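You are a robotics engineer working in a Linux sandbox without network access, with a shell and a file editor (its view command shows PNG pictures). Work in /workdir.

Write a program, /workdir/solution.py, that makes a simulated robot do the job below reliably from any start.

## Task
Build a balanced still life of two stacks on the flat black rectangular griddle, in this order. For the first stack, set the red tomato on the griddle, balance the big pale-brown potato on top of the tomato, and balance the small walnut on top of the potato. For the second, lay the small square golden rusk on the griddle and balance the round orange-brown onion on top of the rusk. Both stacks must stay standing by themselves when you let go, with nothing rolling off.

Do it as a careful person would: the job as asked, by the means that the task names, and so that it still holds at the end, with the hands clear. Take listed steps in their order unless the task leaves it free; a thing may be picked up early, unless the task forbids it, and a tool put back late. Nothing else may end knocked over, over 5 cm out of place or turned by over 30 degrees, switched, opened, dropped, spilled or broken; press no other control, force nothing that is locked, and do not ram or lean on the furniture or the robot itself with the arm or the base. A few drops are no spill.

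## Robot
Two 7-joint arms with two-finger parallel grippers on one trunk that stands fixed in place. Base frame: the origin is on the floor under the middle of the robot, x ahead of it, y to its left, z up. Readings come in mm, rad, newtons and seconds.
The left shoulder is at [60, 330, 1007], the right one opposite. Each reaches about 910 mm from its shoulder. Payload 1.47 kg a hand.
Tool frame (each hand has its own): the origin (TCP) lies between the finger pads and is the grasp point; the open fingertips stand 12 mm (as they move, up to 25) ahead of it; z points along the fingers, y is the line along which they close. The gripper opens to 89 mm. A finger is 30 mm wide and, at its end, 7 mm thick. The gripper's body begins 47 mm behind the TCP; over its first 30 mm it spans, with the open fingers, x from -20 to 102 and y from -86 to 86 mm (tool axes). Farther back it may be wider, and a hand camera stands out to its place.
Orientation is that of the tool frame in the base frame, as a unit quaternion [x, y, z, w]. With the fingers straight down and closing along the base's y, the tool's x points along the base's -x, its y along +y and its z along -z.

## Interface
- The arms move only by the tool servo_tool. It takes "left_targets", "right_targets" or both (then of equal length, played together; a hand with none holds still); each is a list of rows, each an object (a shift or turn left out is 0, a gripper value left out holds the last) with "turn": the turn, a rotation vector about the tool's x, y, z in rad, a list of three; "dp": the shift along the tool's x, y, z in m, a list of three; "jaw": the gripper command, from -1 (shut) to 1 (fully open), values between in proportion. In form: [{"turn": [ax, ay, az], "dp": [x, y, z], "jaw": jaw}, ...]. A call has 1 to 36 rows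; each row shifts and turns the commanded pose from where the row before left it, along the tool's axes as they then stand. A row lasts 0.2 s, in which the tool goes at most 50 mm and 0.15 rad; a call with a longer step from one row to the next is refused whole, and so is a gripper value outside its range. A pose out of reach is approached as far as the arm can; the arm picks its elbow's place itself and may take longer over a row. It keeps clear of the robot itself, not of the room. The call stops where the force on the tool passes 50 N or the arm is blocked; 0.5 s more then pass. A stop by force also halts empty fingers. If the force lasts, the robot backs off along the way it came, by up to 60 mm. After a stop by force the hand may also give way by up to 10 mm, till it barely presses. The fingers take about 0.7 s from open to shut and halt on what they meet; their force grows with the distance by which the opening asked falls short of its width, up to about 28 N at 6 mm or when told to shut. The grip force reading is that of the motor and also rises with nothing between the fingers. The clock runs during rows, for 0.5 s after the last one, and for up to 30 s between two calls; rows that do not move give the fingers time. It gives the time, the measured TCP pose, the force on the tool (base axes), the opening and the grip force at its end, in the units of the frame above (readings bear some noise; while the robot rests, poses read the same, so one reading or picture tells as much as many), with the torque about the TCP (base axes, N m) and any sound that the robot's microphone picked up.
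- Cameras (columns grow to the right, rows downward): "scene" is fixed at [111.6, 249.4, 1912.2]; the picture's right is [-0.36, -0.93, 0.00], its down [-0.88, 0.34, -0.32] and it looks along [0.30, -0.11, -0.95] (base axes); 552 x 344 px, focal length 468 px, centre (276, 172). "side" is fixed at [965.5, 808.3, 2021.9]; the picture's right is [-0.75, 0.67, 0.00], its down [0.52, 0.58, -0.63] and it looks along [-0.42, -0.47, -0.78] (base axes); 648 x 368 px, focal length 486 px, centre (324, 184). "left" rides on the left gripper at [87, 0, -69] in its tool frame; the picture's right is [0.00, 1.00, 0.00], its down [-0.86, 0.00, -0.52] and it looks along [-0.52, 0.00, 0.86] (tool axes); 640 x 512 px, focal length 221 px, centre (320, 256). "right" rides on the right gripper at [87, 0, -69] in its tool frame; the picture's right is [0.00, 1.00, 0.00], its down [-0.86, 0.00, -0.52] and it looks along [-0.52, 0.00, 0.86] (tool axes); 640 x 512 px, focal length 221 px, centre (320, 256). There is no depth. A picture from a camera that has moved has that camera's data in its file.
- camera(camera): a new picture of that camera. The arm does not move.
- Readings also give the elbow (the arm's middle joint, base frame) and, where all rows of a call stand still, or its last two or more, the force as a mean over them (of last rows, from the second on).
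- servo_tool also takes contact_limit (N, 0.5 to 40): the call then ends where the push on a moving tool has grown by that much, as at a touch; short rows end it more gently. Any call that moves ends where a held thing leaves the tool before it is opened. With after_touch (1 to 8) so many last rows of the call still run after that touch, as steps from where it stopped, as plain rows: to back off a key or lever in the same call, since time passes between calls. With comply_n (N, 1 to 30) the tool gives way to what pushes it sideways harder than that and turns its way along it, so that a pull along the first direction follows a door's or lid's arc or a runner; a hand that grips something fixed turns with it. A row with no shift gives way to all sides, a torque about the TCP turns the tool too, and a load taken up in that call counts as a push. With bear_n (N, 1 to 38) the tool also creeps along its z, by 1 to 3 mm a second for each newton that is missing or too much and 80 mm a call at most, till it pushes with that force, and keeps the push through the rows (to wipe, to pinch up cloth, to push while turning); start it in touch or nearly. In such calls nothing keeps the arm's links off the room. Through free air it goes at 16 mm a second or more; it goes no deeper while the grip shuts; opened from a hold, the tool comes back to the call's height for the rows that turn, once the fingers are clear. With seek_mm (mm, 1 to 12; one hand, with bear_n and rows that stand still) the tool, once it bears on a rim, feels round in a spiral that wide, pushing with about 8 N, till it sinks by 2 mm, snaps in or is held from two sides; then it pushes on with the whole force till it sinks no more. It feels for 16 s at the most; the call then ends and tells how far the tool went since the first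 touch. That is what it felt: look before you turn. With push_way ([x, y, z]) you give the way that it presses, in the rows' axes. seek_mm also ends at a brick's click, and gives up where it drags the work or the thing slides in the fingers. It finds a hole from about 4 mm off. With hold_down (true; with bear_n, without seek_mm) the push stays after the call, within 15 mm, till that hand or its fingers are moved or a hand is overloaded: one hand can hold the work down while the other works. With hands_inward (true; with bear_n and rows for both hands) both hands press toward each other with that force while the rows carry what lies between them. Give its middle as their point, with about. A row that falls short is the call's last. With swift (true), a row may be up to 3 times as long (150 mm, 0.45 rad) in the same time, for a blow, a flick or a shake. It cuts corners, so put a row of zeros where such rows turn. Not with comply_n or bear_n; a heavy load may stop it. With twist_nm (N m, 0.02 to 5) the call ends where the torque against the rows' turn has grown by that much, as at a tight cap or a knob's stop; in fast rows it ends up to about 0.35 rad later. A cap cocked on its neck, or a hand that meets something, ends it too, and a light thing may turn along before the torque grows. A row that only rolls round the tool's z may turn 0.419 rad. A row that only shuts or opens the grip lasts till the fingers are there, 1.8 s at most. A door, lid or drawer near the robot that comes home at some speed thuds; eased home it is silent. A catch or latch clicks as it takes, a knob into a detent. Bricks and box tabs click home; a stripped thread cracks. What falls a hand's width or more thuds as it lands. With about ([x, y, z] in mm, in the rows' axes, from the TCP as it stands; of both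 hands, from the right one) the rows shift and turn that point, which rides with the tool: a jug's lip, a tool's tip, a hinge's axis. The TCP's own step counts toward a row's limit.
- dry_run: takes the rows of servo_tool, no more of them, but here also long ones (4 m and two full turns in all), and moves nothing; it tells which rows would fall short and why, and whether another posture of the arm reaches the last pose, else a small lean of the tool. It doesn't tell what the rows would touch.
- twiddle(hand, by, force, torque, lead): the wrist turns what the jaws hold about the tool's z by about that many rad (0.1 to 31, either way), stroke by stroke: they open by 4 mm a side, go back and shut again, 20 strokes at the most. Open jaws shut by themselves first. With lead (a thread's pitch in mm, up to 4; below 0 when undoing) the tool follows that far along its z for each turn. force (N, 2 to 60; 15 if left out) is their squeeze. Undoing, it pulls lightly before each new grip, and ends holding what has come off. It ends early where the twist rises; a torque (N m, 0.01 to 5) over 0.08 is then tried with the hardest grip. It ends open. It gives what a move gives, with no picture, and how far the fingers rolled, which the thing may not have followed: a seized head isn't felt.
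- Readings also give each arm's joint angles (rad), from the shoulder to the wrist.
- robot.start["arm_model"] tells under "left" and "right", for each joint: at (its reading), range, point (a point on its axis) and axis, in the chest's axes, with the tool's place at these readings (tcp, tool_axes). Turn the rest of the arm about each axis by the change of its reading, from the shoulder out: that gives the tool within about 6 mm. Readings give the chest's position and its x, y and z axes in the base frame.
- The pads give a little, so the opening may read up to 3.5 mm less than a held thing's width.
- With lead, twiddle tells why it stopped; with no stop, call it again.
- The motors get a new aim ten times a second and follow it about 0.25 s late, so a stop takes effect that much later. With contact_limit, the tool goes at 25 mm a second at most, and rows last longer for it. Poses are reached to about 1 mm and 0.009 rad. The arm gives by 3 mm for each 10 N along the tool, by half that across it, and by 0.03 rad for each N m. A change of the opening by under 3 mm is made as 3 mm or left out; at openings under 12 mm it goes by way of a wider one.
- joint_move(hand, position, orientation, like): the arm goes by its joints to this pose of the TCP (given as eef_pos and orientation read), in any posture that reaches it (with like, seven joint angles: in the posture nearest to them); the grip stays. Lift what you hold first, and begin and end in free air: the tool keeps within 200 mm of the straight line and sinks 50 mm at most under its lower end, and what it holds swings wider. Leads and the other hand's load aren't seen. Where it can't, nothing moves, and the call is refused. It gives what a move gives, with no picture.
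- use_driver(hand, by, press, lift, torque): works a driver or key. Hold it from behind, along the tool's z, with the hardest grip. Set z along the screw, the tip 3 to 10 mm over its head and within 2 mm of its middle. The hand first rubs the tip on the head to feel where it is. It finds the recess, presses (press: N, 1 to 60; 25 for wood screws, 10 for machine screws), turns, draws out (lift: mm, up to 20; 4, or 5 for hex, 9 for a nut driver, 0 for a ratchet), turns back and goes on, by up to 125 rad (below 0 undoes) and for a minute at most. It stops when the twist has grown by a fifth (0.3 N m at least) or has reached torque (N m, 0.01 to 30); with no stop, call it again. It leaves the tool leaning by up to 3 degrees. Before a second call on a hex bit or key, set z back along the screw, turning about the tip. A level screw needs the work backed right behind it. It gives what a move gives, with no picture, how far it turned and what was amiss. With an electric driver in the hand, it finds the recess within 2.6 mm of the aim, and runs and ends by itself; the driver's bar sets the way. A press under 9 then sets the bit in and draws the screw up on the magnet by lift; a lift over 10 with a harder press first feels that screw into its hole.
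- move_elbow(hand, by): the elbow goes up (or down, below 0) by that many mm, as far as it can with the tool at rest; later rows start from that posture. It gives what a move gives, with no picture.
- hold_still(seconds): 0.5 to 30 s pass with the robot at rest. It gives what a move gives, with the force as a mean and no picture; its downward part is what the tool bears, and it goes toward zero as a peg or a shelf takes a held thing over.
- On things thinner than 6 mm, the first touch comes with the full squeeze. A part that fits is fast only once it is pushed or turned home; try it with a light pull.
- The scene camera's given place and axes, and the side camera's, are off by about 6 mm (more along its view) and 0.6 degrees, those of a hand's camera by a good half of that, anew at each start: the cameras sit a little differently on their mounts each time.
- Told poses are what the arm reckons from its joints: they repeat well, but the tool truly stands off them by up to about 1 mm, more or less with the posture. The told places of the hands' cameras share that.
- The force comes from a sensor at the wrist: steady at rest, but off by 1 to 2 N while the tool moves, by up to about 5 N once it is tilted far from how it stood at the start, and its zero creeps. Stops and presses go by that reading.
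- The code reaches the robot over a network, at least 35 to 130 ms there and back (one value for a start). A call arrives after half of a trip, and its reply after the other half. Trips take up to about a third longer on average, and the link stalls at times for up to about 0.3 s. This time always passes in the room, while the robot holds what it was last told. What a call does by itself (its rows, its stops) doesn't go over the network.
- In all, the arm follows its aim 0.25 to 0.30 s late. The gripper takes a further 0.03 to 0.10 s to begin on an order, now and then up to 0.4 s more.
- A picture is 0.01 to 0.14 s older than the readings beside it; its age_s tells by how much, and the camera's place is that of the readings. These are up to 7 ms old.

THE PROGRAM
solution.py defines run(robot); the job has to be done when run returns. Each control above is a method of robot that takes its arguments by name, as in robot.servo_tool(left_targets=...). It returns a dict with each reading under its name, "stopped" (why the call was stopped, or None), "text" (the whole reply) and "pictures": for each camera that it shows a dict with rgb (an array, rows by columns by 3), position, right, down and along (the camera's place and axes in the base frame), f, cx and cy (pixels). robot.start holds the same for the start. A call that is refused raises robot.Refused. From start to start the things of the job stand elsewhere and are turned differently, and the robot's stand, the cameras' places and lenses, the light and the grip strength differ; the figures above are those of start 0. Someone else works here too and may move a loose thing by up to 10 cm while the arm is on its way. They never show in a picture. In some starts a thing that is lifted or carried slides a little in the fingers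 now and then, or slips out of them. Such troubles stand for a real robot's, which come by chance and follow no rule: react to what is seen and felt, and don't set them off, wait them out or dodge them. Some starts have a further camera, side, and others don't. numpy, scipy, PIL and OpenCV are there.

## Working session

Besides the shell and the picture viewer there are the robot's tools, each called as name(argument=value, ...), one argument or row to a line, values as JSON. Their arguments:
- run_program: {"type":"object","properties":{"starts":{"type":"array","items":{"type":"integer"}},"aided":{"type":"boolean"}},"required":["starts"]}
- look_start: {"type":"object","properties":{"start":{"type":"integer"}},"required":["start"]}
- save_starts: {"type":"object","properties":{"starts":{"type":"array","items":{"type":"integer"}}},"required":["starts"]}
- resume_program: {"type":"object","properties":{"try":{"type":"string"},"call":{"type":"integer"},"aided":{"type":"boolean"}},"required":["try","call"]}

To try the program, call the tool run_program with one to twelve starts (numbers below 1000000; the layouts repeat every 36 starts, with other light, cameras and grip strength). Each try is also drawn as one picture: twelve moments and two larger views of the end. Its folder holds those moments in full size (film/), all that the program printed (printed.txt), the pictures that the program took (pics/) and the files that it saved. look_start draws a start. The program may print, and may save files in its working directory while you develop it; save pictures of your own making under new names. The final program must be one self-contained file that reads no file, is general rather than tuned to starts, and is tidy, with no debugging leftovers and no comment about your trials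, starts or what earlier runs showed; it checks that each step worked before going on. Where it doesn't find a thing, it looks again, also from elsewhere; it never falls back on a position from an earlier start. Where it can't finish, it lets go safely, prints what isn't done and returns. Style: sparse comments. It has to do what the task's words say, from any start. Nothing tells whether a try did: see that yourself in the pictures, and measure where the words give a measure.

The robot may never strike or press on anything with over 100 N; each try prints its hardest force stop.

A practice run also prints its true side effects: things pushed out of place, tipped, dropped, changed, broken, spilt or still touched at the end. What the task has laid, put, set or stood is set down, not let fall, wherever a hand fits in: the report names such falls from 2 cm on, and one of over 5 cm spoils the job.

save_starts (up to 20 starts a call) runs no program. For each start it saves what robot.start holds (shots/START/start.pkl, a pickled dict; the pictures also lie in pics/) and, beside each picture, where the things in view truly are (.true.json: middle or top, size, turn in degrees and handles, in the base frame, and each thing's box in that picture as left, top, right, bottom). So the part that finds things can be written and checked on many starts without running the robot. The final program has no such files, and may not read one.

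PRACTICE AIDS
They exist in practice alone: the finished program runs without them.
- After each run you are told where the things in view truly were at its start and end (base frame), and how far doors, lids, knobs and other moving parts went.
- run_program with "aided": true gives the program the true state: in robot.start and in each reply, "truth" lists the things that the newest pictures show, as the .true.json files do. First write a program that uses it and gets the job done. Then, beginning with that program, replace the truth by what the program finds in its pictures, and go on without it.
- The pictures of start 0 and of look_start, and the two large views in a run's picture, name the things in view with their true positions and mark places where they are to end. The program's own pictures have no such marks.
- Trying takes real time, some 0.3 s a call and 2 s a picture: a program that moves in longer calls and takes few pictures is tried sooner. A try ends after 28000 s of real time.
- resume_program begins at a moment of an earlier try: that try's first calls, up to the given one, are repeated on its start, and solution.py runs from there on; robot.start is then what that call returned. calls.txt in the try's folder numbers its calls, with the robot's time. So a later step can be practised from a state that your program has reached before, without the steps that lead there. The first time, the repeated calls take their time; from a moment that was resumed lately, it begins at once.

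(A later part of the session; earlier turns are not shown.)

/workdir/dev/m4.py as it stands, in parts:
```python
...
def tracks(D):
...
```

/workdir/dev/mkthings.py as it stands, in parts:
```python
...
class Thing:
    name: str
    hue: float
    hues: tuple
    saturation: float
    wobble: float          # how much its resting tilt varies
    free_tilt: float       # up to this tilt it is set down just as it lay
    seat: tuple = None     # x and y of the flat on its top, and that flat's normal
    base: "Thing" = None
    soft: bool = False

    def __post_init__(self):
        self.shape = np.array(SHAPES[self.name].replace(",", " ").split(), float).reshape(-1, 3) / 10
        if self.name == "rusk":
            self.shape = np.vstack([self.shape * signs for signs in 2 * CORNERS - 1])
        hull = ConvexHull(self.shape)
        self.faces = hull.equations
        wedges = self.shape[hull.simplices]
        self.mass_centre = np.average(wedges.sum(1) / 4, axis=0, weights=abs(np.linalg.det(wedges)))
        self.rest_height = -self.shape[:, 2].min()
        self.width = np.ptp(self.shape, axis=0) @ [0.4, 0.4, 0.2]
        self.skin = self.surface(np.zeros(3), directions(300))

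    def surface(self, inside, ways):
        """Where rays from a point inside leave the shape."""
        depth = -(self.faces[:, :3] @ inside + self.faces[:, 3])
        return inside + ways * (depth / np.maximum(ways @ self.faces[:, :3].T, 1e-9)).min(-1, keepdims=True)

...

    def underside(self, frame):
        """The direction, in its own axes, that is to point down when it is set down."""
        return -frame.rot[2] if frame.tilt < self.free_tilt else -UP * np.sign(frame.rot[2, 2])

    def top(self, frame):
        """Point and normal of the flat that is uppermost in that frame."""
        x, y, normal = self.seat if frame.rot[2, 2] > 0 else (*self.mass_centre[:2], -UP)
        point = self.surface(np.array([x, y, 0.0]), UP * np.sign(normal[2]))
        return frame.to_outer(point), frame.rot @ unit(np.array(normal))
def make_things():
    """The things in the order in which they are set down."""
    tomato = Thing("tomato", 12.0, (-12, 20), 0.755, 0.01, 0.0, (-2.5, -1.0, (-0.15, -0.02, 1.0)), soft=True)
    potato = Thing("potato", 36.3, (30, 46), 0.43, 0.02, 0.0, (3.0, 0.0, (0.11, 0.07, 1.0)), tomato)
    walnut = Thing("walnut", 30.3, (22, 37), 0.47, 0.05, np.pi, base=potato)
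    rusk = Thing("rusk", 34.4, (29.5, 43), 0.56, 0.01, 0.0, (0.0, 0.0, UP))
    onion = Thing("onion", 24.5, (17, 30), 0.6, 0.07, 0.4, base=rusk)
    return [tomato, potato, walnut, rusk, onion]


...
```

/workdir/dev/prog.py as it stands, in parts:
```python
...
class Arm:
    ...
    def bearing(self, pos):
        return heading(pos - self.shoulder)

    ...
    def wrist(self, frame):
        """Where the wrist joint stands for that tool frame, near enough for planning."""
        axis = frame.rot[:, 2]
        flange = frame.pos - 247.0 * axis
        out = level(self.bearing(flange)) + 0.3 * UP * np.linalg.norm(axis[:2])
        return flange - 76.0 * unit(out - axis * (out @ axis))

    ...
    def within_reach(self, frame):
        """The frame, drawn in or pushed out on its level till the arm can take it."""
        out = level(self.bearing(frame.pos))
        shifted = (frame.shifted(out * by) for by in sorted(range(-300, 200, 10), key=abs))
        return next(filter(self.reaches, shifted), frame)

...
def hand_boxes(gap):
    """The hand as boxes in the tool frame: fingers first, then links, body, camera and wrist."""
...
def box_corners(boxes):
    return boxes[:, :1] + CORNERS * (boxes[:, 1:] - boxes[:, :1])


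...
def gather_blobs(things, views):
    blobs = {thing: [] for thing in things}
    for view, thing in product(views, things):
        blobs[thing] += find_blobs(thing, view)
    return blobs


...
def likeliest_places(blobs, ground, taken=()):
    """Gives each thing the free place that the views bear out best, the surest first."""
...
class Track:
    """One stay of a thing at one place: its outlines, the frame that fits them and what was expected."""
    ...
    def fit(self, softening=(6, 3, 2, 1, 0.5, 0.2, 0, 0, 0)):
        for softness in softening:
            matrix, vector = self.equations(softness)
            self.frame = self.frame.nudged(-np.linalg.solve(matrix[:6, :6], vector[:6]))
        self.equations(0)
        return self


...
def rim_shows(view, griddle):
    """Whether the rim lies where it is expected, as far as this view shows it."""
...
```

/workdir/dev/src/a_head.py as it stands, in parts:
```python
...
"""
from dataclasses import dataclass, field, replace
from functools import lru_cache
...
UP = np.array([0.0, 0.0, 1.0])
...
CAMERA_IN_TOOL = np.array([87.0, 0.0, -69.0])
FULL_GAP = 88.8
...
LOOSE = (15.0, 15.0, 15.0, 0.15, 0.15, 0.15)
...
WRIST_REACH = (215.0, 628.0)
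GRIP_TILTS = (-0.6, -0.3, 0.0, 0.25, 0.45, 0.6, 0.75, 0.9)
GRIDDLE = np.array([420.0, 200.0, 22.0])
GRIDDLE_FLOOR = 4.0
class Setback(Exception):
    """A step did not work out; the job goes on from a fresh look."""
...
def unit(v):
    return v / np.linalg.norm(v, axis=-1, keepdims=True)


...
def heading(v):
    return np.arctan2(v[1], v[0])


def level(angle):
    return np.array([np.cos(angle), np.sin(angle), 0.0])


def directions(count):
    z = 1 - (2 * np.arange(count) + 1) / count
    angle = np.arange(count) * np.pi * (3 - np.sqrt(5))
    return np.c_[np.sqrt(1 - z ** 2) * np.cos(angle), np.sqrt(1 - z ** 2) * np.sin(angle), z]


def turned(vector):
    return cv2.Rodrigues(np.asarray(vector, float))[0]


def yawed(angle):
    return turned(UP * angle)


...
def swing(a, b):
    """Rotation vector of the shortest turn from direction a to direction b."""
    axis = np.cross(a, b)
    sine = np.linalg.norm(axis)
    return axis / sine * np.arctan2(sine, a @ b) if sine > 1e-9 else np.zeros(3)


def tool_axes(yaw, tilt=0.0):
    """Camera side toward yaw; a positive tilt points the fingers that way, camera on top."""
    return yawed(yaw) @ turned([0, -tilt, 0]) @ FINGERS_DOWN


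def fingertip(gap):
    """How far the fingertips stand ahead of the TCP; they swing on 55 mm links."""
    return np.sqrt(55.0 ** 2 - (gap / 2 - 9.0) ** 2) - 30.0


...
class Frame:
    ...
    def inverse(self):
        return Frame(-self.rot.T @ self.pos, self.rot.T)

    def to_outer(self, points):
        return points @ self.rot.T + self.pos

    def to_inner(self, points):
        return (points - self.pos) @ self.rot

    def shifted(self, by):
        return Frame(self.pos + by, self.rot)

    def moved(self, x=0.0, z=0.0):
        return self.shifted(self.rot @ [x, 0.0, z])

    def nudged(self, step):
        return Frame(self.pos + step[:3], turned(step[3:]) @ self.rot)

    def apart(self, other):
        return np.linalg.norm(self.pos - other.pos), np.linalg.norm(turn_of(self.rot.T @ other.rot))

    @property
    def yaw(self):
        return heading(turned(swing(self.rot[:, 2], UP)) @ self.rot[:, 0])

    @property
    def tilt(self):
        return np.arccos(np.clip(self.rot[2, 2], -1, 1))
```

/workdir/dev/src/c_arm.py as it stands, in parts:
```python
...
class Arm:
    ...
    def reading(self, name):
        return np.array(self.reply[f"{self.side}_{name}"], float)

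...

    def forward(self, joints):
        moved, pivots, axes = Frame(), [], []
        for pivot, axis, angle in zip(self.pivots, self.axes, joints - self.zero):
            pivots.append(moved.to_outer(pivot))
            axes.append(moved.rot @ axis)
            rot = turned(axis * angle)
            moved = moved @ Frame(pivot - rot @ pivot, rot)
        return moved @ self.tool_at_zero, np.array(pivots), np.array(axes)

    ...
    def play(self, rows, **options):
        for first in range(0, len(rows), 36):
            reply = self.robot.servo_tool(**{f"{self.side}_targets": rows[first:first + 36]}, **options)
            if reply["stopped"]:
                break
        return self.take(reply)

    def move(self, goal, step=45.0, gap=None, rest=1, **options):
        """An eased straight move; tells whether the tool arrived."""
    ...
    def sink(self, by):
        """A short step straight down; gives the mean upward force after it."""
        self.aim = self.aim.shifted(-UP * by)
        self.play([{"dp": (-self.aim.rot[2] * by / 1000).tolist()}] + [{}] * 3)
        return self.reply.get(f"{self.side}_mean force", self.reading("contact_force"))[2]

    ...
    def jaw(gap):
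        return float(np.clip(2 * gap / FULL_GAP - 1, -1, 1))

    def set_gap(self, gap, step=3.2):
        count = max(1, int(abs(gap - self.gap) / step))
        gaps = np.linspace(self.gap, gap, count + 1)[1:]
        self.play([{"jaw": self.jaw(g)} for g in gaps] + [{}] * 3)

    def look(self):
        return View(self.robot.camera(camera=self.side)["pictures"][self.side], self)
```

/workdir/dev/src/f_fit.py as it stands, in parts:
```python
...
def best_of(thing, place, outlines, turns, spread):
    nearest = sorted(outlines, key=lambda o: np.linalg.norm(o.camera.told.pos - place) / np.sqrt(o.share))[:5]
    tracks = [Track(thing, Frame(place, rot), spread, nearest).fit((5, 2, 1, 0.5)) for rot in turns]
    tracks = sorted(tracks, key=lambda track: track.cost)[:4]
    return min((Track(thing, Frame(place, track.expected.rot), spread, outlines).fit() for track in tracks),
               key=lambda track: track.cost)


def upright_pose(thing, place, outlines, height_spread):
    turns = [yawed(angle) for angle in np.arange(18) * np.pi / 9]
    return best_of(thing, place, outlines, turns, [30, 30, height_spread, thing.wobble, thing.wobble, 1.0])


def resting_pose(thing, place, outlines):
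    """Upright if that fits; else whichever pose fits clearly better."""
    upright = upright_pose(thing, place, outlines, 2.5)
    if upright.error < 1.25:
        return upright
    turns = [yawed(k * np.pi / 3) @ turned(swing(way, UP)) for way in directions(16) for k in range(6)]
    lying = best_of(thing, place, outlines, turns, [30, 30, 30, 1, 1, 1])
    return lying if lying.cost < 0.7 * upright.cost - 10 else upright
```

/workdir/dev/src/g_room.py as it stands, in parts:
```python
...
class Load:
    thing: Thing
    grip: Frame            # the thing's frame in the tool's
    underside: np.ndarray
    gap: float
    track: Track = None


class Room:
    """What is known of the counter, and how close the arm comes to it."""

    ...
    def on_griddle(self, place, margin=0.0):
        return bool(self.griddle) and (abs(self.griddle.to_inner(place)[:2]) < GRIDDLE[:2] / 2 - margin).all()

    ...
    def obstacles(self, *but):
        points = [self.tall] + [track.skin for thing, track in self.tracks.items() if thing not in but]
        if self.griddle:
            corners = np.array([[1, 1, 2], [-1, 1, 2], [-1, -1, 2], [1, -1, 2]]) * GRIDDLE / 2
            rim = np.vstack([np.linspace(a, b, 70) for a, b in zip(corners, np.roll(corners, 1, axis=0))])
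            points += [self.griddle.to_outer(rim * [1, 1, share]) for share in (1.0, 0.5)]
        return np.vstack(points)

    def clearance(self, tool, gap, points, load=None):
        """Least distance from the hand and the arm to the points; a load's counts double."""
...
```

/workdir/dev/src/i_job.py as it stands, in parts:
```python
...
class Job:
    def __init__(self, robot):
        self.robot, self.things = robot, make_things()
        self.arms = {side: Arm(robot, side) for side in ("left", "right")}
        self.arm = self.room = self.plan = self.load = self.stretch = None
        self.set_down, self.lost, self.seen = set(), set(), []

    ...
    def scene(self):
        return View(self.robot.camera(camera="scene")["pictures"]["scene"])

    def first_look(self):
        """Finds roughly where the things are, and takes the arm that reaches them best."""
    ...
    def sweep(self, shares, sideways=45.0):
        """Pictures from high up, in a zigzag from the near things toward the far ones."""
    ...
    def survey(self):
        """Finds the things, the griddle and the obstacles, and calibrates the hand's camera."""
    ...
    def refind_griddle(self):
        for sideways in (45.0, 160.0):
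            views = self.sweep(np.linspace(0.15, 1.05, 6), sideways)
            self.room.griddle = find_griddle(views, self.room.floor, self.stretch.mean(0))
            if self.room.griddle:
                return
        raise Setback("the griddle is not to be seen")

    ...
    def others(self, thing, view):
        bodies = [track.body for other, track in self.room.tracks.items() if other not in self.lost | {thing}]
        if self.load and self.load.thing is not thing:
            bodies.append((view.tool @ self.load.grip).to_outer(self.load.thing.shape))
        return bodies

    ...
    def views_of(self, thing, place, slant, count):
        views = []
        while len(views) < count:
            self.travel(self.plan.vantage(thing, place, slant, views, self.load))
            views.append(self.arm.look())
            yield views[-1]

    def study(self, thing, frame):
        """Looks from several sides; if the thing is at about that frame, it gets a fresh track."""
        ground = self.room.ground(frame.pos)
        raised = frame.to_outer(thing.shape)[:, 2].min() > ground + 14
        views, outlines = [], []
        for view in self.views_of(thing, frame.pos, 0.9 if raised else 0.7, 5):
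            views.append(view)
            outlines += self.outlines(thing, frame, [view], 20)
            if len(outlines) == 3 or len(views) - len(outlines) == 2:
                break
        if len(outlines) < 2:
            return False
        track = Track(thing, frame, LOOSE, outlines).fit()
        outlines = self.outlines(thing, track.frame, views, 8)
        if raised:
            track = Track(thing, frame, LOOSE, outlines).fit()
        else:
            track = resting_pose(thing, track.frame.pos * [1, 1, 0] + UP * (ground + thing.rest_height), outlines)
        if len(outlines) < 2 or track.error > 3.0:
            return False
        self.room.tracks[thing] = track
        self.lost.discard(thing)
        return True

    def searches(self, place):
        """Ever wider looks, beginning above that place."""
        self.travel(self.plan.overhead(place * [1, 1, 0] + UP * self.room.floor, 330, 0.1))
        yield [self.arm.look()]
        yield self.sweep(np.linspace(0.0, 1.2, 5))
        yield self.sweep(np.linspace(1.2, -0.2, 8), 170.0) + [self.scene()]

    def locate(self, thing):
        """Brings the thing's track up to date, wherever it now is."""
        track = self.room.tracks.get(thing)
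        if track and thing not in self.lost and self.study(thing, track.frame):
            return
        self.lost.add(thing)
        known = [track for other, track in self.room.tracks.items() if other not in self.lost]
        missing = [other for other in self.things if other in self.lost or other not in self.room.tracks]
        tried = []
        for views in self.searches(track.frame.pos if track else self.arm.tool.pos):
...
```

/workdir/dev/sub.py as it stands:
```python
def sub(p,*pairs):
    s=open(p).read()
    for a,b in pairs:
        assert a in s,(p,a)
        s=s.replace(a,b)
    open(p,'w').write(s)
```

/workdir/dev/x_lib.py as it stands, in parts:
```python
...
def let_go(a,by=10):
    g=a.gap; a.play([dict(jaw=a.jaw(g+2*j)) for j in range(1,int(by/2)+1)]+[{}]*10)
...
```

View /workdir/dev/v.png

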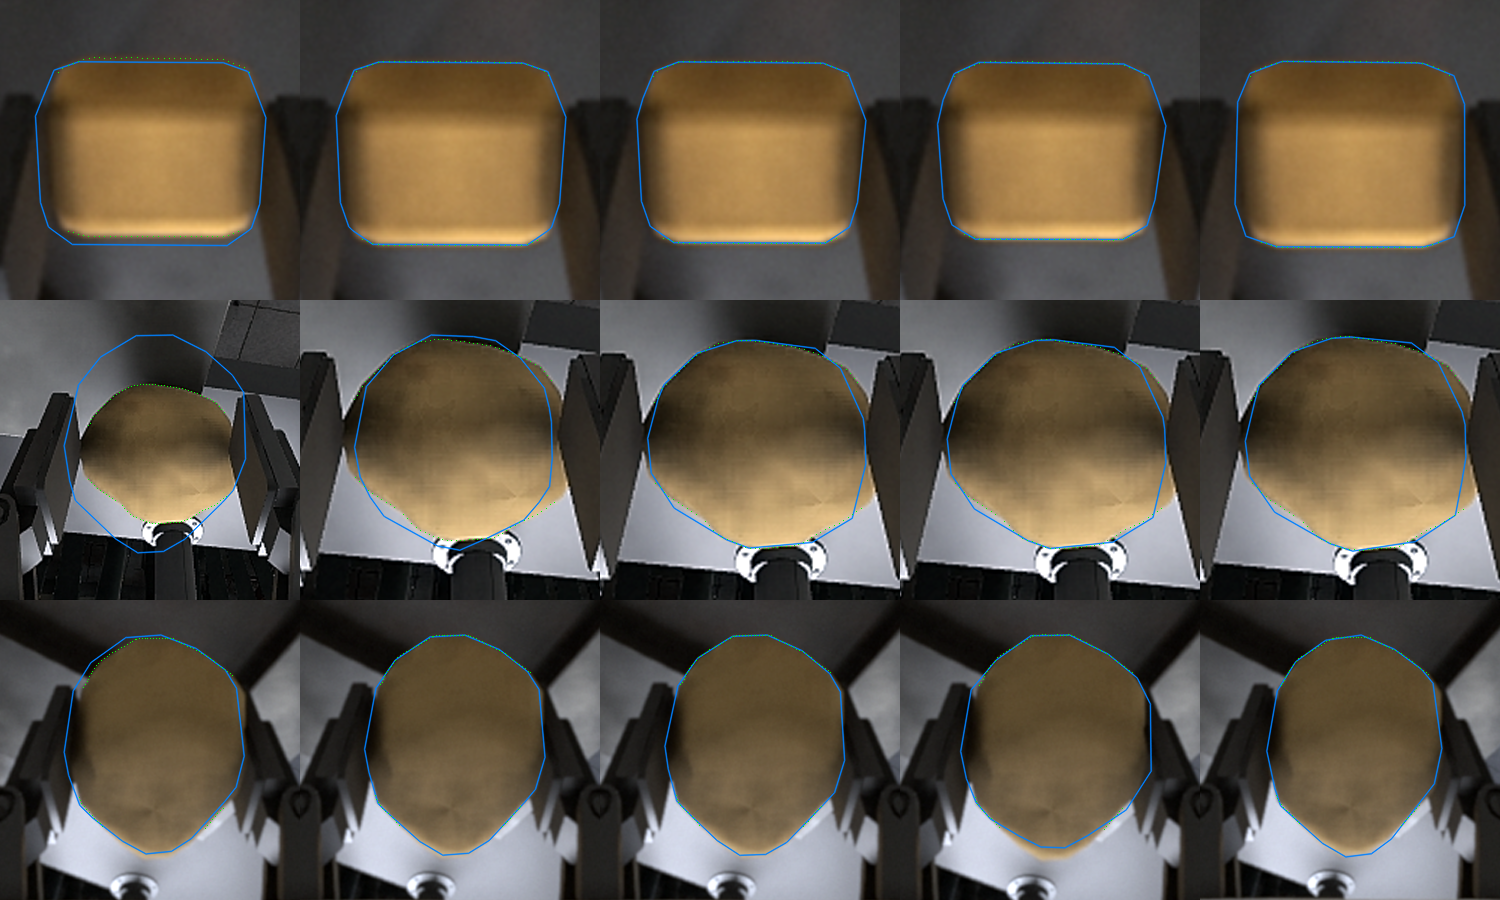

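```bash
cd /workdir/dev; cp -r src src_016; cat > e1.py <<'E'
from sub import sub
sub('mkthings.py',
('''    free_tilt: float       # up to this tilt it is set down just as it lay
    seat: tuple = None     # x and y of the flat on its top, and that flat's normal
''','''    feet: tuple            # directions in its own axes that point down when it rests firmly
    seats: tuple = ()      # for each foot, x and y of the flat that is then on top, and its normal
'''),
('''        self.skin = self.surface(np.zeros(3), directions(300))
''','''        self.skin = self.surface(np.zeros(3), directions(300))
        self.feet = unit(np.array(self.feet, float))
'''),
('''    def underside(self, frame):
        """The direction, in its own axes, that is to point down when it is set down."""
        return -frame.rot[2] if frame.tilt < self.free_tilt else -UP * np.sign(frame.rot[2, 2])

    def top(self, frame):
        """Point and normal of the flat that is uppermost in that frame."""
        x, y, normal = self.seat if frame.rot[2, 2] > 0 else (*self.mass_centre[:2], -UP)
''','''    def foot(self, frame):
        return (self.feet @ frame.rot[2]).argmin()

    def lean(self, frame):
        return np.linalg.norm(swing(-frame.rot[2], self.feet[self.foot(frame)]))

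    def underside(self, frame, share=1.0):
        """The direction in its own axes that points down once it is turned that share of the way onto a foot."""
        down = -frame.rot[2]
        return down if self.lean(frame) < 0.1 else turned(share * swing(down, self.feet[self.foot(frame)])) @ down

    def top(self, frame):
        """Point and normal of the flat that is uppermost in that frame."""
        x, y, normal = self.seats[self.foot(frame)]
'''),
('''    tomato = Thing("tomato", 12.0, (-12, 20), 0.755, 0.01, 0.0, (-2.5, -1.0, (-0.15, -0.02, 1.0)), soft=True)
    potato = Thing("potato", 36.3, (30, 46), 0.43, 0.02, 0.0, (3.0, 0.0, (0.11, 0.07, 1.0)), tomato)
    walnut = Thing("walnut", 30.3, (22, 37), 0.47, 0.05, np.pi, base=potato)
    rusk = Thing("rusk", 34.4, (29.5, 43), 0.56, 0.01, 0.0, (0.0, 0.0, UP))
    onion = Thing("onion", 24.5, (17, 30), 0.6, 0.07, 0.4, base=rusk)
''','''    tomato = Thing("tomato", 12.0, (-12, 20), 0.755, 0.01, (-UP,), ((-0.5, -1.5, (-0.16, 0.04, 1.0)),), soft=True)
    potato = Thing("potato", 36.3, (30, 46), 0.43, 0.02, (-UP, (0.13, 0.14, 1.0)),
                   ((5.0, -0.5, (0.15, 0.05, 1.0)), (0.0, -1.5, -UP)), tomato)
    walnut = Thing("walnut", 30.3, (22, 37), 0.47, 0.05, (-UP, (0.11, -0.95, 0.29)), base=potato)
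    rusk = Thing("rusk", 34.4, (29.5, 43), 0.56, 0.01, (-UP, UP), ((0.0, 0.0, UP), (0.0, 0.0, -UP)))
    onion = Thing("onion", 24.5, (17, 30), 0.6, 0.07, (-UP, (0.17, -0.06, -0.98)), base=rusk)
'''))
sub('src/a_head.py',
('''GRIDDLE = np''','''ROUGH_HOLDS = ((0.0, 0.0), (0.0, 6.0), (8.0, 3.0), (-8.0, 3.0))
GRIDDLE = np'''),
('''
    @property
    def tilt(self):
        return np.arccos(np.clip(self.rot[2, 2], -1, 1))
''',''))
sub('src/g_room.py',
('''    gap: float
    track: Track = None
''','''    gap: float
    track: Track = None
    final: bool = True     # bound for its place in the stack
    remote: bool = False   # to be laid out of the way
    sure: bool = True      # the grip is known well
'''),
('''            points += [self.griddle.to_outer(rim * [1, 1, share]) for share in (1.0, 0.5)]
''','''            points += [self.griddle.to_outer(rim * size) for size in ([1, 1, 1], [1, 1, 0.5], [0.98, 0.96, 0.9])]
'''))
sub('src/f_fit.py',
('''def resting_pose(thing, place, outlines):
    """Upright if that fits; else whichever pose fits clearly better."""
    upright = upright_pose(thing, place, outlines, 2.5)
    if upright.error < 1.25:
        return upright
    turns = [yawed(k * np.pi / 3) @ turned(swing(way, UP)) for way in directions(16) for k in range(6)]
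    lying = best_of(thing, place, outlines, turns, [30, 30, 30, 1, 1, 1])
    return lying if lying.cost < 0.7 * upright.cost - 10 else upright
''','''def resting_pose(thing, place, outlines, tumbled):
    """Upright, unless another pose fits clearly better; less is asked if the thing may have tumbled."""
    upright = upright_pose(thing, place, outlines, 2.5)
    if upright.error < 1.15 and not tumbled:
        return upright
    turns = [yawed(k * np.pi / 4) @ turned(swing(way, UP)) for way in directions(36) for k in range(8)]
    lying = best_of(thing, place, outlines, turns, [30, 30, 30, 1, 1, 1])
    return lying if lying.cost < (0.9 if tumbled else 0.7) * upright.cost - 8 else upright
'''),
('''    tracks = sorted(tracks, key=lambda track: track.cost)[:4]
''','''    tracks = sorted(tracks, key=lambda track: track.cost)[:4 + len(turns) // 30]
'''))
E
python e1.py; python mkthings.py
cat > src/h_plan.py <<'E'
# ---------------------------------------------------------------- planning

@dataclass
class Grip:
    rot: np.ndarray        # the tool's axes
    hold: tuple            # how far off the middle along the tool's x, and how much shallower than usual
    spare: float           # how much wider than the thing the fingers open
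    underside: np.ndarray = None

    def on(self, thing, frame, ground):
        """The tool frame that takes the thing in this way, and the width there."""
        rot = self.rot
        centre = frame.to_outer(thing.mass_centre) + self.hold[0] * rot[:, 0]
        room_below = (centre[2] - ground - 5.0 - 15.5 * abs(rot[2, 0])) / -rot[2, 2]
        past = min(room_below, max(9.0, 0.2 * thing.width) - self.hold[1])
        local = (frame.to_outer(np.vstack([thing.shape, thing.skin])) - centre) @ rot
        between = local[(abs(local[:, 0]) < 15) & (local[:, 2] < past), 1]
        width = np.ptp(between) if past > 1 else FULL_GAP
        return Frame(centre + rot @ [0, between.min(initial=0) + width / 2, past - fingertip(width)], rot), width


def resting_frame(load, point, normal, yaw):
    """The load's frame when it rests on that flat with its centre of mass right above the point."""
    thing = load.thing
    rot = turned(swing(UP, normal)) @ yawed(yaw) @ turned(swing(load.underside, -UP))
    height = -((thing.shape - thing.mass_centre) @ rot.T @ normal).min() / normal[2]
    return Frame(point + UP * height - rot @ thing.mass_centre, rot)


def staging(tool):
    """Beside and above the tool frame, so that the camera sees past the load."""
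    return tool.shifted(35.0 * UP - 55.0 * level(heading(tool.rot[:, 0])))


def cheapest(options, extra_cost, limit=np.inf):
    """The best of (cost, option) pairs; the slow extra cost is worked out only where it can matter."""
    best = None
    for cost, option in sorted(options, key=lambda pair: pair[0]):
        if cost >= limit:
            break
        cost += extra_cost(option, limit - cost)
        if cost < limit:
            limit, best = cost, option
    return (np.inf if best is None else limit), best


class Planner:
    """Chooses grips, places, ways and points of view."""

    def __init__(self, room):
        self.room, self.arm, self.failed = room, room.arm, []

    def strain(self, tool):
        tried = sum(distance < 40 and angle < 0.3 for distance, angle in map(tool.apart, self.failed))
        return self.arm.strain(tool) + 4.0 * tried

    def crowding(self, tools, gap, points):
        if not all(map(self.arm.reaches, tools)):
            return np.inf
        least = min(self.room.clearance(tool, gap, points) for tool in tools)
        return (max(0.0, 24 - least) / 8) ** 2 if least > 2.5 else np.inf

    def free_spot(self, thing, remote=False):
        """A flat on the griddle far from its rim and from everything else; handy, or else out of the way."""
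        grid = np.array(list(product(range(-150, 151, 10), range(-40, 41, 10), [GRIDDLE_FLOOR])))
        spots = self.room.griddle.to_outer(grid)
        reach, leeway = (750, 90) if remote else (350, 170)
        cost = (np.maximum(abs(grid[:, 0]) - 110, 0) / 20) ** 2 + (grid[:, 1] / 30) ** 2
        cost += ((np.linalg.norm(spots - self.arm.shoulder, axis=1) - reach) / leeway) ** 2
        neighbours = [(track.frame.pos[None], 175 if self.room.on_griddle(track.frame.pos) else 130)
                      for other, track in self.room.tracks.items() if other is not thing]
        for points, berth in neighbours + [(self.room.tall, 130)]:
            distance = np.linalg.norm(spots[:, None, :2] - points[:, :2], axis=2).min(1, initial=berth)
            cost += ((berth - distance) / 30) ** 2 + (np.maximum(berth - distance - 85, 0) / 5) ** 2
        return spots[cost.argmin()], UP

    def goal_cost(self, thing, goal, on_base):
        """A top on a base should be level; a sloping one below should slope across the arm."""
        if not thing.seats or thing.lean(goal) > 0.3:
            return 0.0
        slope = thing.top(goal)[1] * [1, 1, 0]
        if on_base:
            return (np.linalg.norm(slope) / 0.06) ** 2
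        return (slope @ level(self.arm.bearing(goal.pos)) / 0.1) ** 2

    def best_yaw(self, load, flat, base, start, limit=np.inf):
        """The cost and the turn with which to set the load down on that flat."""
        hand = box_corners(hand_boxes(load.gap + 12))
        points, options = self.room.obstacles(load.thing, base), []
        for yaw in np.arange(24) * np.pi / 12:
            goal = resting_frame(load, *flat, yaw)
            tool = goal @ load.grip.inverse()
            if tool.to_outer(hand)[..., 2].min() > flat[0][2] + (-3.0 if base else 1.5):
                cost = self.strain(tool) + self.goal_cost(load.thing, goal, base) + 0.15 * start.apart(tool)[1]
                options.append((cost, (yaw, tool)))
            elif not base:
                break

        def extra_cost(option, _):
            tool = option[1]
            return self.crowding([tool, tool.moved(z=-70), staging(tool)], load.gap + 16, points)

        cost, best = cheapest(options, extra_cost, limit)
        return cost, best and best[0]

    def grasp(self, thing, flat, base, rough=False):
        """A grip from which the thing can also be set down well, or None.

        A rough grip may be wide or off centre, and may turn the thing only part of the way onto a foot.
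        """
        frame, points = self.room.tracks[thing].frame, self.room.obstacles(thing)
        body, ground, lean = frame.to_outer(thing.shape), self.room.ground(frame.pos), thing.lean(frame)
        yaws = np.radians(np.arange(360))
        widths = np.array([np.ptp(body @ level(yaw + np.pi / 2)) for yaw in yaws])
        narrower = np.minimum(np.roll(widths, 6), np.roll(widths, -6))
        twisting = (widths - narrower).clip(0) + (widths - widths.min()) / 8
        styles = [(hold, 11) for hold in ROUGH_HOLDS] if rough else [((0, 0), 16), ((0, 0), 10)]
        options = []
        for k, tilt, style in product((widths.argmin() + np.arange(0, 360, 10)) % 360, GRIP_TILTS, styles):
            grip = Grip(tool_axes(yaws[k], tilt), *style)
            tool, width = grip.on(thing, frame, ground)
            if width < (FULL_GAP - 10 if rough else widths.min() + 11):
                cost = self.strain(tool) + 2 * twisting[k] + (16 - grip.spare) / 4 + np.hypot(*grip.hold) / 4
                options.append((cost, (grip, tool, width)))

        def extra_cost(option, limit):
            grip, tool, width = option
            way = [tool, tool.moved(z=-35), tool.moved(z=-75), tool.shifted(35 * UP)]
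            cost = self.crowding(way, width + grip.spare, points)

            def landing_cost(underside, left):
                load = Load(thing, tool.inverse() @ frame, underside, width)
                return self.best_yaw(load, flat, base, tool, left)[0]

            shares = np.linspace(0, 1, int(lean / 0.2) + 2) if rough and lean > 0.1 else [1.0]
            turns = [(cost + 12 * lean * (1 - share), thing.underside(frame, share)) for share in shares]
            cost, grip.underside = cheapest(turns, landing_cost, limit)
            return cost

        best = cheapest(options, extra_cost)[1]
        return best and best[0]

    def route(self, goal, gap, load):
        """A low way to the goal that keeps clear, or at least does not close in on anything."""
        points, start = self.room.obstacles(), self.arm.aim
        ends = [(end.pos, self.room.clearance(end, gap, points, load) - 1) for end in (start, goal)]
        low, high = sorted([start.pos[2], goal.pos[2]])
        options = [(0.0, [start, goal])]
        for height in np.arange(low + 15, self.room.floor + 400, 20):
            raised = [self.arm.within_reach(end.shifted(UP * (height - end.pos[2])))
                      for end in (start, goal) if height > end.pos[2]]
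            if height > high - 40 or start.pos[2] < goal.pos[2]:
                options.append(((height - low) / (80 if load else 250), [start, *raised, goal]))

        def extra_cost(way, limit):
            cost = 0.0
            for a, b in zip(way, way[1:]):
                distance, angle = a.apart(b)
                for tool in self.arm.between(a, b, np.linspace(0, 1, int(distance / 18 + angle / 0.13) + 3)):
                    wanted = min(28, *(least + 0.15 * np.linalg.norm(tool.pos - pos) for pos, least in ends))
                    lack = (wanted - self.room.clearance(tool, gap, points, load)) / max(wanted, 4)
                    cost = max(cost, 5 * lack if lack < 0.7 else np.inf)
                    if cost >= limit:
                        return np.inf
            return cost

        best = cheapest(options, extra_cost)[1]
        if best is None:
            raise Setback("there is no clear way")
        return best[1:]

    def vantage(self, thing, place, slant, earlier, load):
        """A clear tool frame from which the place is seen at about that slant, and unlike before."""
        options, points = [], self.room.obstacles()
        outward = self.arm.bearing(place)
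        for spin, tilt, down, right, distance in product(np.arange(-2, 2.1, 0.5), (-0.4, 0, 0.35, 0.65, 0.9),
                                                         (0.0,) if load else (0.0, 0.5), (-0.55, 0, 0.55), (165, 250)):
            rot = tool_axes(outward + spin, tilt)
            sight = rot @ unit(np.array([-down, right, 1.0]))
            tool = Frame(place - distance * sight - rot @ CAMERA_IN_TOOL, rot)
            if tool.pos[2] > self.room.floor + 90 + 15 * bool(load):
                cost = (3 * abs(np.arccos(-sight[2]) - slant) + 0.2 * self.strain(tool) + distance / 120
                        + 0.3 * self.arm.aim.apart(tool)[1] + 0.3 * abs(right))
                for view in earlier:
                    cost += 1.5 * max(0.0, sight @ unit(place - view.eye)) ** 4 + np.sum(view.tool.rot * rot) / 6
                options.append((cost, tool))
        around = self.room.obstacles(thing) - place
        around = around[around[:, 2] > 0]

        def extra_cost(tool, _):
            back = unit(tool.to_outer(CAMERA_IN_TOOL) - place)
            hiding = (np.linalg.norm(np.cross(around, back), axis=1) < thing.width / 2) & (around @ back > 0)
            return np.inf if self.room.clearance(tool, FULL_GAP, points, load) < 28 else 2.0 * hiding.any()

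        best = cheapest(options, extra_cost)[1]
        if best is None:
            raise Setback(f"there is no way to look at the {thing.name}")
        return best

    def overhead(self, place, height, least_tilt=0.0):
        """A tool frame high above the counter that has the place in its picture."""
        out = level(self.arm.bearing(place))
        place = place + out * max(0.0, 260 - (place - self.arm.shoulder) @ out)
        for tilt in np.arange(least_tilt, 0.95, 0.05):
            rot = tool_axes(heading(out), tilt)
            sight = rot @ unit(np.array([-0.1, 0, 1]))
            eye = place + sight * (place[2] - self.room.floor - height) / -sight[2]
            tool = Frame(eye - rot @ CAMERA_IN_TOOL, rot)
            if np.linalg.norm(self.arm.wrist(tool) - self.arm.shoulder) < WRIST_REACH[1]:
                break
        return self.arm.within_reach(tool)


E
```

```text
(no output)
```

```bash
cd /workdir/dev; cat > e2.py <<'E'
from sub import sub
sub('src/h_plan.py',
('''        """The tool frame that takes the thing in this way, and the width there."""
''','''        """The tool frame for this grip, and the width there; too wide if the pads stop short of the waist."""
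'''),
('''        between = local[(abs(local[:, 0]) < 15) & (local[:, 2] < past), 1]
        width = np.ptp(between) if past > 1 else FULL_GAP
        return Frame(centre + rot @ [0, between.min(initial=0) + width / 2, past - fingertip(width)], rot), width
''','''        band = local[abs(local[:, 0]) < 15]
        between = np.append(band[band[:, 2] < past - 1, 1], 0.0)
        width = np.ptp(between)
        tool = Frame(centre + rot @ [0, between.min() + width / 2, past - fingertip(min(width, FULL_GAP))], rot)
        return tool, width + FULL_GAP * (np.ptp(band[:, 1]) > width + 1.2)
'''))
s=open('src/i_job.py').read()
a=s.index('    def study(self'); 
s=s[:a]+'''    def study(self, thing, frame):
        """Looks from several sides; if the thing is at about that frame, it gets a fresh track."""
        ground, tumbled = self.room.ground(frame.pos), thing in self.tumbled
        raised = frame.to_outer(thing.shape)[:, 2].min() > ground + 14
        views, outlines = [], []
        for view in self.views_of(thing, frame.pos, 0.9 if raised or tumbled else 0.7, 6):
            views.append(view)
            outlines += self.outlines(thing, frame, [view], 20)
            if len(outlines) == (4 if tumbled and not raised else 3) or len(views) - len(outlines) == 2:
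                break
        if len(outlines) < 2:
            return False
        track = Track(thing, frame, LOOSE, outlines).fit()
        outlines = self.outlines(thing, track.frame, views, 14 if tumbled else 8)
        if len(outlines) < 2:
            return False
        if raised:
            track = Track(thing, frame, LOOSE, outlines).fit()
        else:
            place = track.frame.pos * [1, 1, 0] + UP * (ground + thing.rest_height)
            track = resting_pose(thing, place, outlines, tumbled)
        if track.error > 3.0:
            return False
        self.room.tracks[thing] = track
        self.lost.discard(thing)
        for other, known in self.room.tracks.items():
            near = other is not thing and np.linalg.norm(known.frame.pos - track.frame.pos) < 200
            if near and sum(self.evidence(other, view) for view in views) < 0:
                self.lost.add(other)
        return True

    def searches(self, place):
        """Ever wider looks, beginning above that place."""
        self.travel(self.plan.overhead(place * [1, 1, 0] + UP * self.room.floor, 330, 0.1))
        yield [self.arm.look()]
        yield self.sweep(np.linspace(0.0, 1.2, 5))
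        yield self.sweep(np.linspace(1.2, -0.2, 8), 170.0) + [self.scene()]

    def locate(self, thing):
        """Brings the thing's track up to date, wherever it now is."""
        tracks = self.room.tracks
        last = tracks.get(thing)
        if last and thing not in self.lost and self.study(thing, last.frame):
            return
        self.lost.add(thing)
        if last and thing in self.set_down:
            if last.frame.pos[2] > self.room.floor + 45 and self.study(thing, last.frame):
                return
            self.tumbled.add(thing)
        tried = []
        for views in self.searches(last.frame.pos if last else self.arm.tool.pos):
            known = [track for other, track in tracks.items() if other not in self.lost]
            missing = [other for other in self.things if other in self.lost or other not in tracks]
            blobs = {other: [blob for blob in own if not any(map(blob.points_at, known))]
                     for other, own in gather_blobs(missing, views).items()}
            place = likeliest_places(blobs, self.room.floor, tried).get(thing)
            if place is not None:
                tracks[thing] = Track(thing, Frame(place), LOOSE)
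                if self.study(thing, Frame(place)):
                    return
                tried.append(place)
        if not (last and self.study(thing, last.frame)):
            tracks.pop(thing, None)
            self.lost.discard(thing)
            raise Setback(f"the {thing.name} is not to be seen")

    def evidence(self, thing, view, refine=False):
        """1 if the view shows the thing where it is thought to be, -1 if it is not there, 0 if it is hidden."""
        track = self.room.tracks[thing]
        for outline in self.outlines(thing, track.frame, [view], 8):
            probe = Track(thing, track.frame, [5, 5, 2, 0.05, 0.05, 0.05], [outline]).fit()
            if probe.error < 3.0 and probe.frame.apart(track.frame)[0] < 4:
                if refine:
                    track.outlines.append(outline)
                    track.fit((0.3, 0, 0))
                return 1
        cover = view.cover([track.body])
        open_to_view = cover & view.unhidden & (1 - view.cover(self.others(thing, view), 3))
        return -int(open_to_view.sum() > 0.5 * cover.sum() + 50)

    def stands(self, thing):
        track = self.room.tracks.get(thing)
        if track is None or thing in self.lost or thing not in self.set_down:
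            return False
        if thing.base is None:
            return self.room.on_griddle(track.frame.pos, 45) and thing.lean(track.frame) < 0.25
        if not self.stands(thing.base):
            return False
        below = self.room.tracks[thing.base]
        return (np.linalg.norm((track.frame.pos - below.frame.pos)[:2]) < 25
                and track.body[:, 2].min() > below.body[:, 2].max() - 12)

    def review(self, thing):
        """Looks a stack over from that thing down, till something is found standing."""
        while thing:
            with suppress(Setback):
                self.locate(thing)
            thing = None if self.stands(thing) else thing.base

    def take_stock(self):
        """Finds whatever has gone astray, and looks at the top of each stack."""
        for thing in self.things:
            if thing in self.lost:
                with suppress(Setback):
                    self.locate(thing)
        standing = list(filter(self.stands, self.things))
        for thing in standing:
            if all(other.base is not thing for other in standing):
                self.review(thing)

    # ------------------------------------------------------------ moving

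    def travel(self, goal, gap=None):
        for tool in self.plan.route(goal, max(self.arm.gap, gap or 0.0), self.load):
            if self.arm.move(tool, 25 if self.load else 45, gap):
                continue
            self.check_hold()
            if self.arm.reply["stopped"] or not self.arm.move(tool, 20):
                self.plan.failed.append(goal)
                raise Setback(f"the arm did not get there ({self.arm.reply['stopped'] or 'out of reach'})")

    def creep(self, goal):
        if not self.arm.move(goal, 15, contact_limit=4.0):
            self.plan.failed.append(goal)
            raise Setback("the hand met something")

    def back_off(self):
        if self.load and not self.arm.gripping:
            self.let_go()
            self.lost.add(self.dropped)
        if self.arm.tool.pos[2] < self.room.floor + 110:
            tool = self.arm.aim
            self.arm.move(self.arm.within_reach(tool.shifted(15 * UP)) if self.load else tool.moved(z=-70), 20)

    def check_hold(self):
        if self.load and not self.arm.gripping:
            thing = self.hand_over()
            self.lost.add(thing)
            self.tumbled.add(thing)
            raise Setback(f"the {thing.name} slipped out of the fingers")

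    def hand_over(self):
        """From now on the load counts as a thing on the counter again."""
        load, self.load = self.load, None
        self.room.tracks[load.thing] = Track(load.thing, self.arm.tool @ load.grip, LOOSE)
        return load.thing

    def target(self, thing):
        """The point and normal of the flat on which the thing is to rest."""
        return thing.base.top(self.room.tracks[thing.base].frame) if thing.base else self.plan.free_spot(thing)

    def pick(self, thing, grip):
        track = self.room.tracks[thing]
        for back in (75, 40, 0):
            tool, width = grip.on(thing, track.frame, self.room.ground(track.frame.pos))
            width %= FULL_GAP
            if back == 75:
                self.travel(tool.moved(z=-back), width + grip.spare)
            else:
                self.creep(tool.moved(z=-back))
            if self.evidence(thing, self.arm.look(), refine=True) < 0:
                self.lost.add(thing)
                raise Setback(f"the {thing.name} is no longer where it was")
        # The fingers make no step under 3 mm, so each firmer try begins a little wider.
        for squeeze in (2.6, 3.8, 5.2, 7.0, 9.0) if thing.soft else (4.0, 7.5, 11.0):
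            if self.arm.gap < width - squeeze + 3.2:
                self.arm.set_gap(self.arm.gap + 3.3)
            self.arm.set_gap(width - squeeze)
            if self.arm.reading("gripper_force") > (4.5 if thing.soft else 10.0):
                break
        if not self.arm.gripping:
            self.arm.set_gap(width + grip.spare)
            raise Setback(f"the fingers missed the {thing.name}")
        held = self.arm.tool.inverse() @ track.frame
        held.pos[1] = tool.to_inner(track.frame.pos)[1]
        self.load = Load(thing, held, grip.underside, self.arm.gap, Track(thing, held, [1.5, 0.7, 1.5, 0.05, 0.06, 0.1]))
        self.set_down.discard(thing)
        del self.room.tracks[thing]
        self.arm.move(self.arm.aim.shifted(30 * UP), 12)

    def weigh_up(self, view):
        """Measures how the load sits in the fingers; tells whether it has slid."""
        self.check_hold()
        load, thing, slid = self.load, self.load.thing, False
        for outline in self.outlines(thing, view.tool @ load.grip, [view], 15) if load.sure else []:
            own = [replace(outline, camera=replace(view.camera, told=view.tool.inverse() @ view.camera.told))]
            steady = Track(thing, load.grip, load.track.spread / (3 if load.track.outlines else 1), own).fit()
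            loose = Track(thing, load.grip, [7, 1.5, 7, 0.1, 0.15, 0.15], own).fit()
            slid = loose.cost < steady.cost - 12
            if slid:
                distance, angle = loose.frame.apart(load.grip)
                load.sure = distance < 10 and angle < 0.3 and loose.error < 2.2
                load.track = loose
            else:
                load.track.outlines = sorted(load.track.outlines, key=lambda o: o.share)[-1:] + own
                load.track.fit((0.5, 0.2, 0, 0))
            load.grip = load.track.frame
        return slid

    def touch_down(self, goal, overshoot):
        """Lowers the load in short steps till what is below takes some of its weight."""
        free = self.arm.sink(0.0)
        while self.arm.aim.pos[2] > goal.pos[2] - overshoot:
            force = self.arm.sink(2.0 if abs(self.arm.aim.pos[2] - goal.pos[2]) > 4.0 else 1.0)
            self.check_hold()
            if abs(force - free) > 0.8:
                return True
        return False

    def release(self):
        thing = self.hand_over()
        gaps = np.minimum(self.arm.gap + np.arange(2, 17, 2), FULL_GAP)
        self.arm.play([{"jaw": self.arm.jaw(gap)} for gap in gaps] + [{}] * 8)
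        self.arm.move(self.arm.aim.moved(z=-70), 14, rest=5)
        self.set_down.add(thing)
        self.review(thing)

    def lay(self):
        """Sets the load down on a free part of the griddle."""
        load = self.load
        flat = self.plan.free_spot(load.thing, load.remote)
        hanging = -(self.arm.aim @ load.grip).rot[2]
        for load.underside in [load.underside] * load.sure + [hanging, load.grip.rot[2]]:
            yaw = self.plan.best_yaw(load, flat, None, self.arm.aim)[1]
            if yaw is not None:
                break
        else:
            raise Setback(f"there is no room to set the {load.thing.name} down")
        goal = resting_frame(load, *flat, yaw) @ load.grip.inverse()
        self.travel(staging(goal))
        view = self.arm.look()
        if self.weigh_up(view):
            return
        if not rim_shows(view, self.room.griddle):
            return self.refind_griddle()
        self.travel(goal.shifted(UP * (8 if load.sure else 24)))
        if self.weigh_up(self.arm.look()):
            return
        if not self.touch_down(goal, 20):
            load.sure = False
            raise Setback("the griddle was not felt")
        if not load.sure or load.thing.lean(goal @ load.grip) > 0.2:
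            self.tumbled.add(load.thing)
        self.release()

    def stack(self):
        """Sets the load on its base, with its centre of mass right above the seat."""
        load, thing = self.load, self.load.thing
        yaw = self.plan.best_yaw(load, self.target(thing), thing.base, self.arm.aim)[1]
        if yaw is None:
            load.final = False
            return

        def goal():
            return resting_frame(load, *self.target(thing), yaw) @ load.grip.inverse()

        self.travel(staging(goal()))
        view = self.arm.look()
        if self.weigh_up(view):
            return
        if self.evidence(thing.base, view, refine=True) < 0:
            return self.review(thing.base)
        for _ in range(3):
            self.travel(goal().shifted(6.5 * UP))
            if self.weigh_up(self.arm.look()):
                return
            felt = self.touch_down(goal(), 6)
            self.weigh_up(self.arm.look())
            wanted, actual = (tool @ load.grip for tool in (goal(), self.arm.tool))
            miss = actual.to_outer(thing.mass_centre) - wanted.to_outer(thing.mass_centre)
            if felt and load.sure and np.hypot(*miss[:2]) < 2 and miss[2] < 5 and wanted.apart(actual)[1] < 0.08:
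                return self.release()
            self.arm.move(self.arm.aim.shifted(10 * UP), 8)
            if not (felt and load.sure):
                break
        load.final = False
        raise Setback(f"the {thing.name} would not come to rest in its place")

    # ------------------------------------------------------------ the steps

    def fetch(self, thing):
        """Takes the thing up for its place; else to turn or free it; else takes a neighbour out of its way."""
        self.locate(thing)
        if self.stands(thing) or self.lost:
            return
        frame = self.room.tracks[thing].frame
        grip = thing.lean(frame) < 0.2 and self.plan.grasp(thing, self.target(thing), thing.base)
        if grip:
            return self.pick(thing, grip)
        distances = {other: np.linalg.norm(track.frame.pos - frame.pos) for other, track in self.room.tracks.items()
                     if not self.stands(other)}
        for other in sorted(distances, key=distances.get):
            if distances[other] > 120:
                break
            if other is not thing:
                self.locate(other)
            grip = self.plan.grasp(other, self.plan.free_spot(other, other is not thing), None, rough=True)
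            if grip:
                self.pick(other, grip)
                self.load.final, self.load.remote = False, other is not thing
                return
        raise Setback(f"there is no room to take the {thing.name}")

    def deliver(self):
        load = self.load
        self.weigh_up(self.arm.look())
        if load.final and load.sure and load.thing.base and self.stands(load.thing.base):
            self.stack()
        else:
            self.lay()

    def work(self):
        tries, checked = dict.fromkeys(self.things, 0), True
        for _ in range(120):
            due = [thing for thing in self.things if not self.stands(thing) and tries[thing] < 10
                   and (thing.base is None or self.stands(thing.base))]
            try:
                if self.room.griddle is None:
                    self.refind_griddle()
                elif self.load:
                    self.deliver()
                elif self.lost or not checked:
                    self.take_stock()
                    checked = True
                elif due:
                    tries[due[0]] += 1
                    self.fetch(due[0])
                    finished = False
                elif finished:
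                    return
                else:
                    finished, checked = True, False
            except (Setback, self.robot.Refused) as setback:
                print(f"Setback: {setback}")
                checked = False
                self.back_off()

    def withdraw(self):
        if self.load:
            above = self.plan.free_spot(self.load.thing)[0] + 90 * UP
            self.travel(Frame(above, self.arm.aim.rot))
            self.touch_down(self.arm.aim.shifted(-90 * UP), 0)
            self.release()
        self.travel(self.plan.overhead(self.stretch[0], 420))


def run(robot):
    job = Job(robot)
    for _ in range(2):
        try:
            job.first_look()
            job.survey()
            job.work()
            job.withdraw()
            break
        except (Setback, robot.Refused) as setback:
            print(f"Setback: {setback}")
    undone = [thing.name for thing in job.things if not (job.room and job.stands(thing))]
    print("Not in place: " + ", ".join(undone) if undone else "Both stacks stand.")
'''
open('src/i_job.py','w').write(s)
sub('src/i_job.py',
('self.set_down, self.lost, self.seen = set(), set(), []','self.set_down, self.lost, self.tumbled, self.seen = set(), set(), set(), []'),
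('''        if self.load and not self.arm.gripping:
            self.let_go()
            self.lost.add(self.dropped)
''','''        with suppress(Setback):
            self.check_hold()
'''),
('tries, checked = dict.fromkeys(self.things, 0), True','tries, checked, finished = dict.fromkeys(self.things, 0), True, False'))
sub('src/c_arm.py',('''    def forward(self''','''    @property
    def gripping(self):
        return self.reading("gripper_force") > 1.5 and self.gap > 12

    def forward(self'''))
sub('src/a_head.py',('from dataclasses','from contextlib import suppress\nfrom dataclasses'))
E
python e2.py
```

```text
(no output)
```

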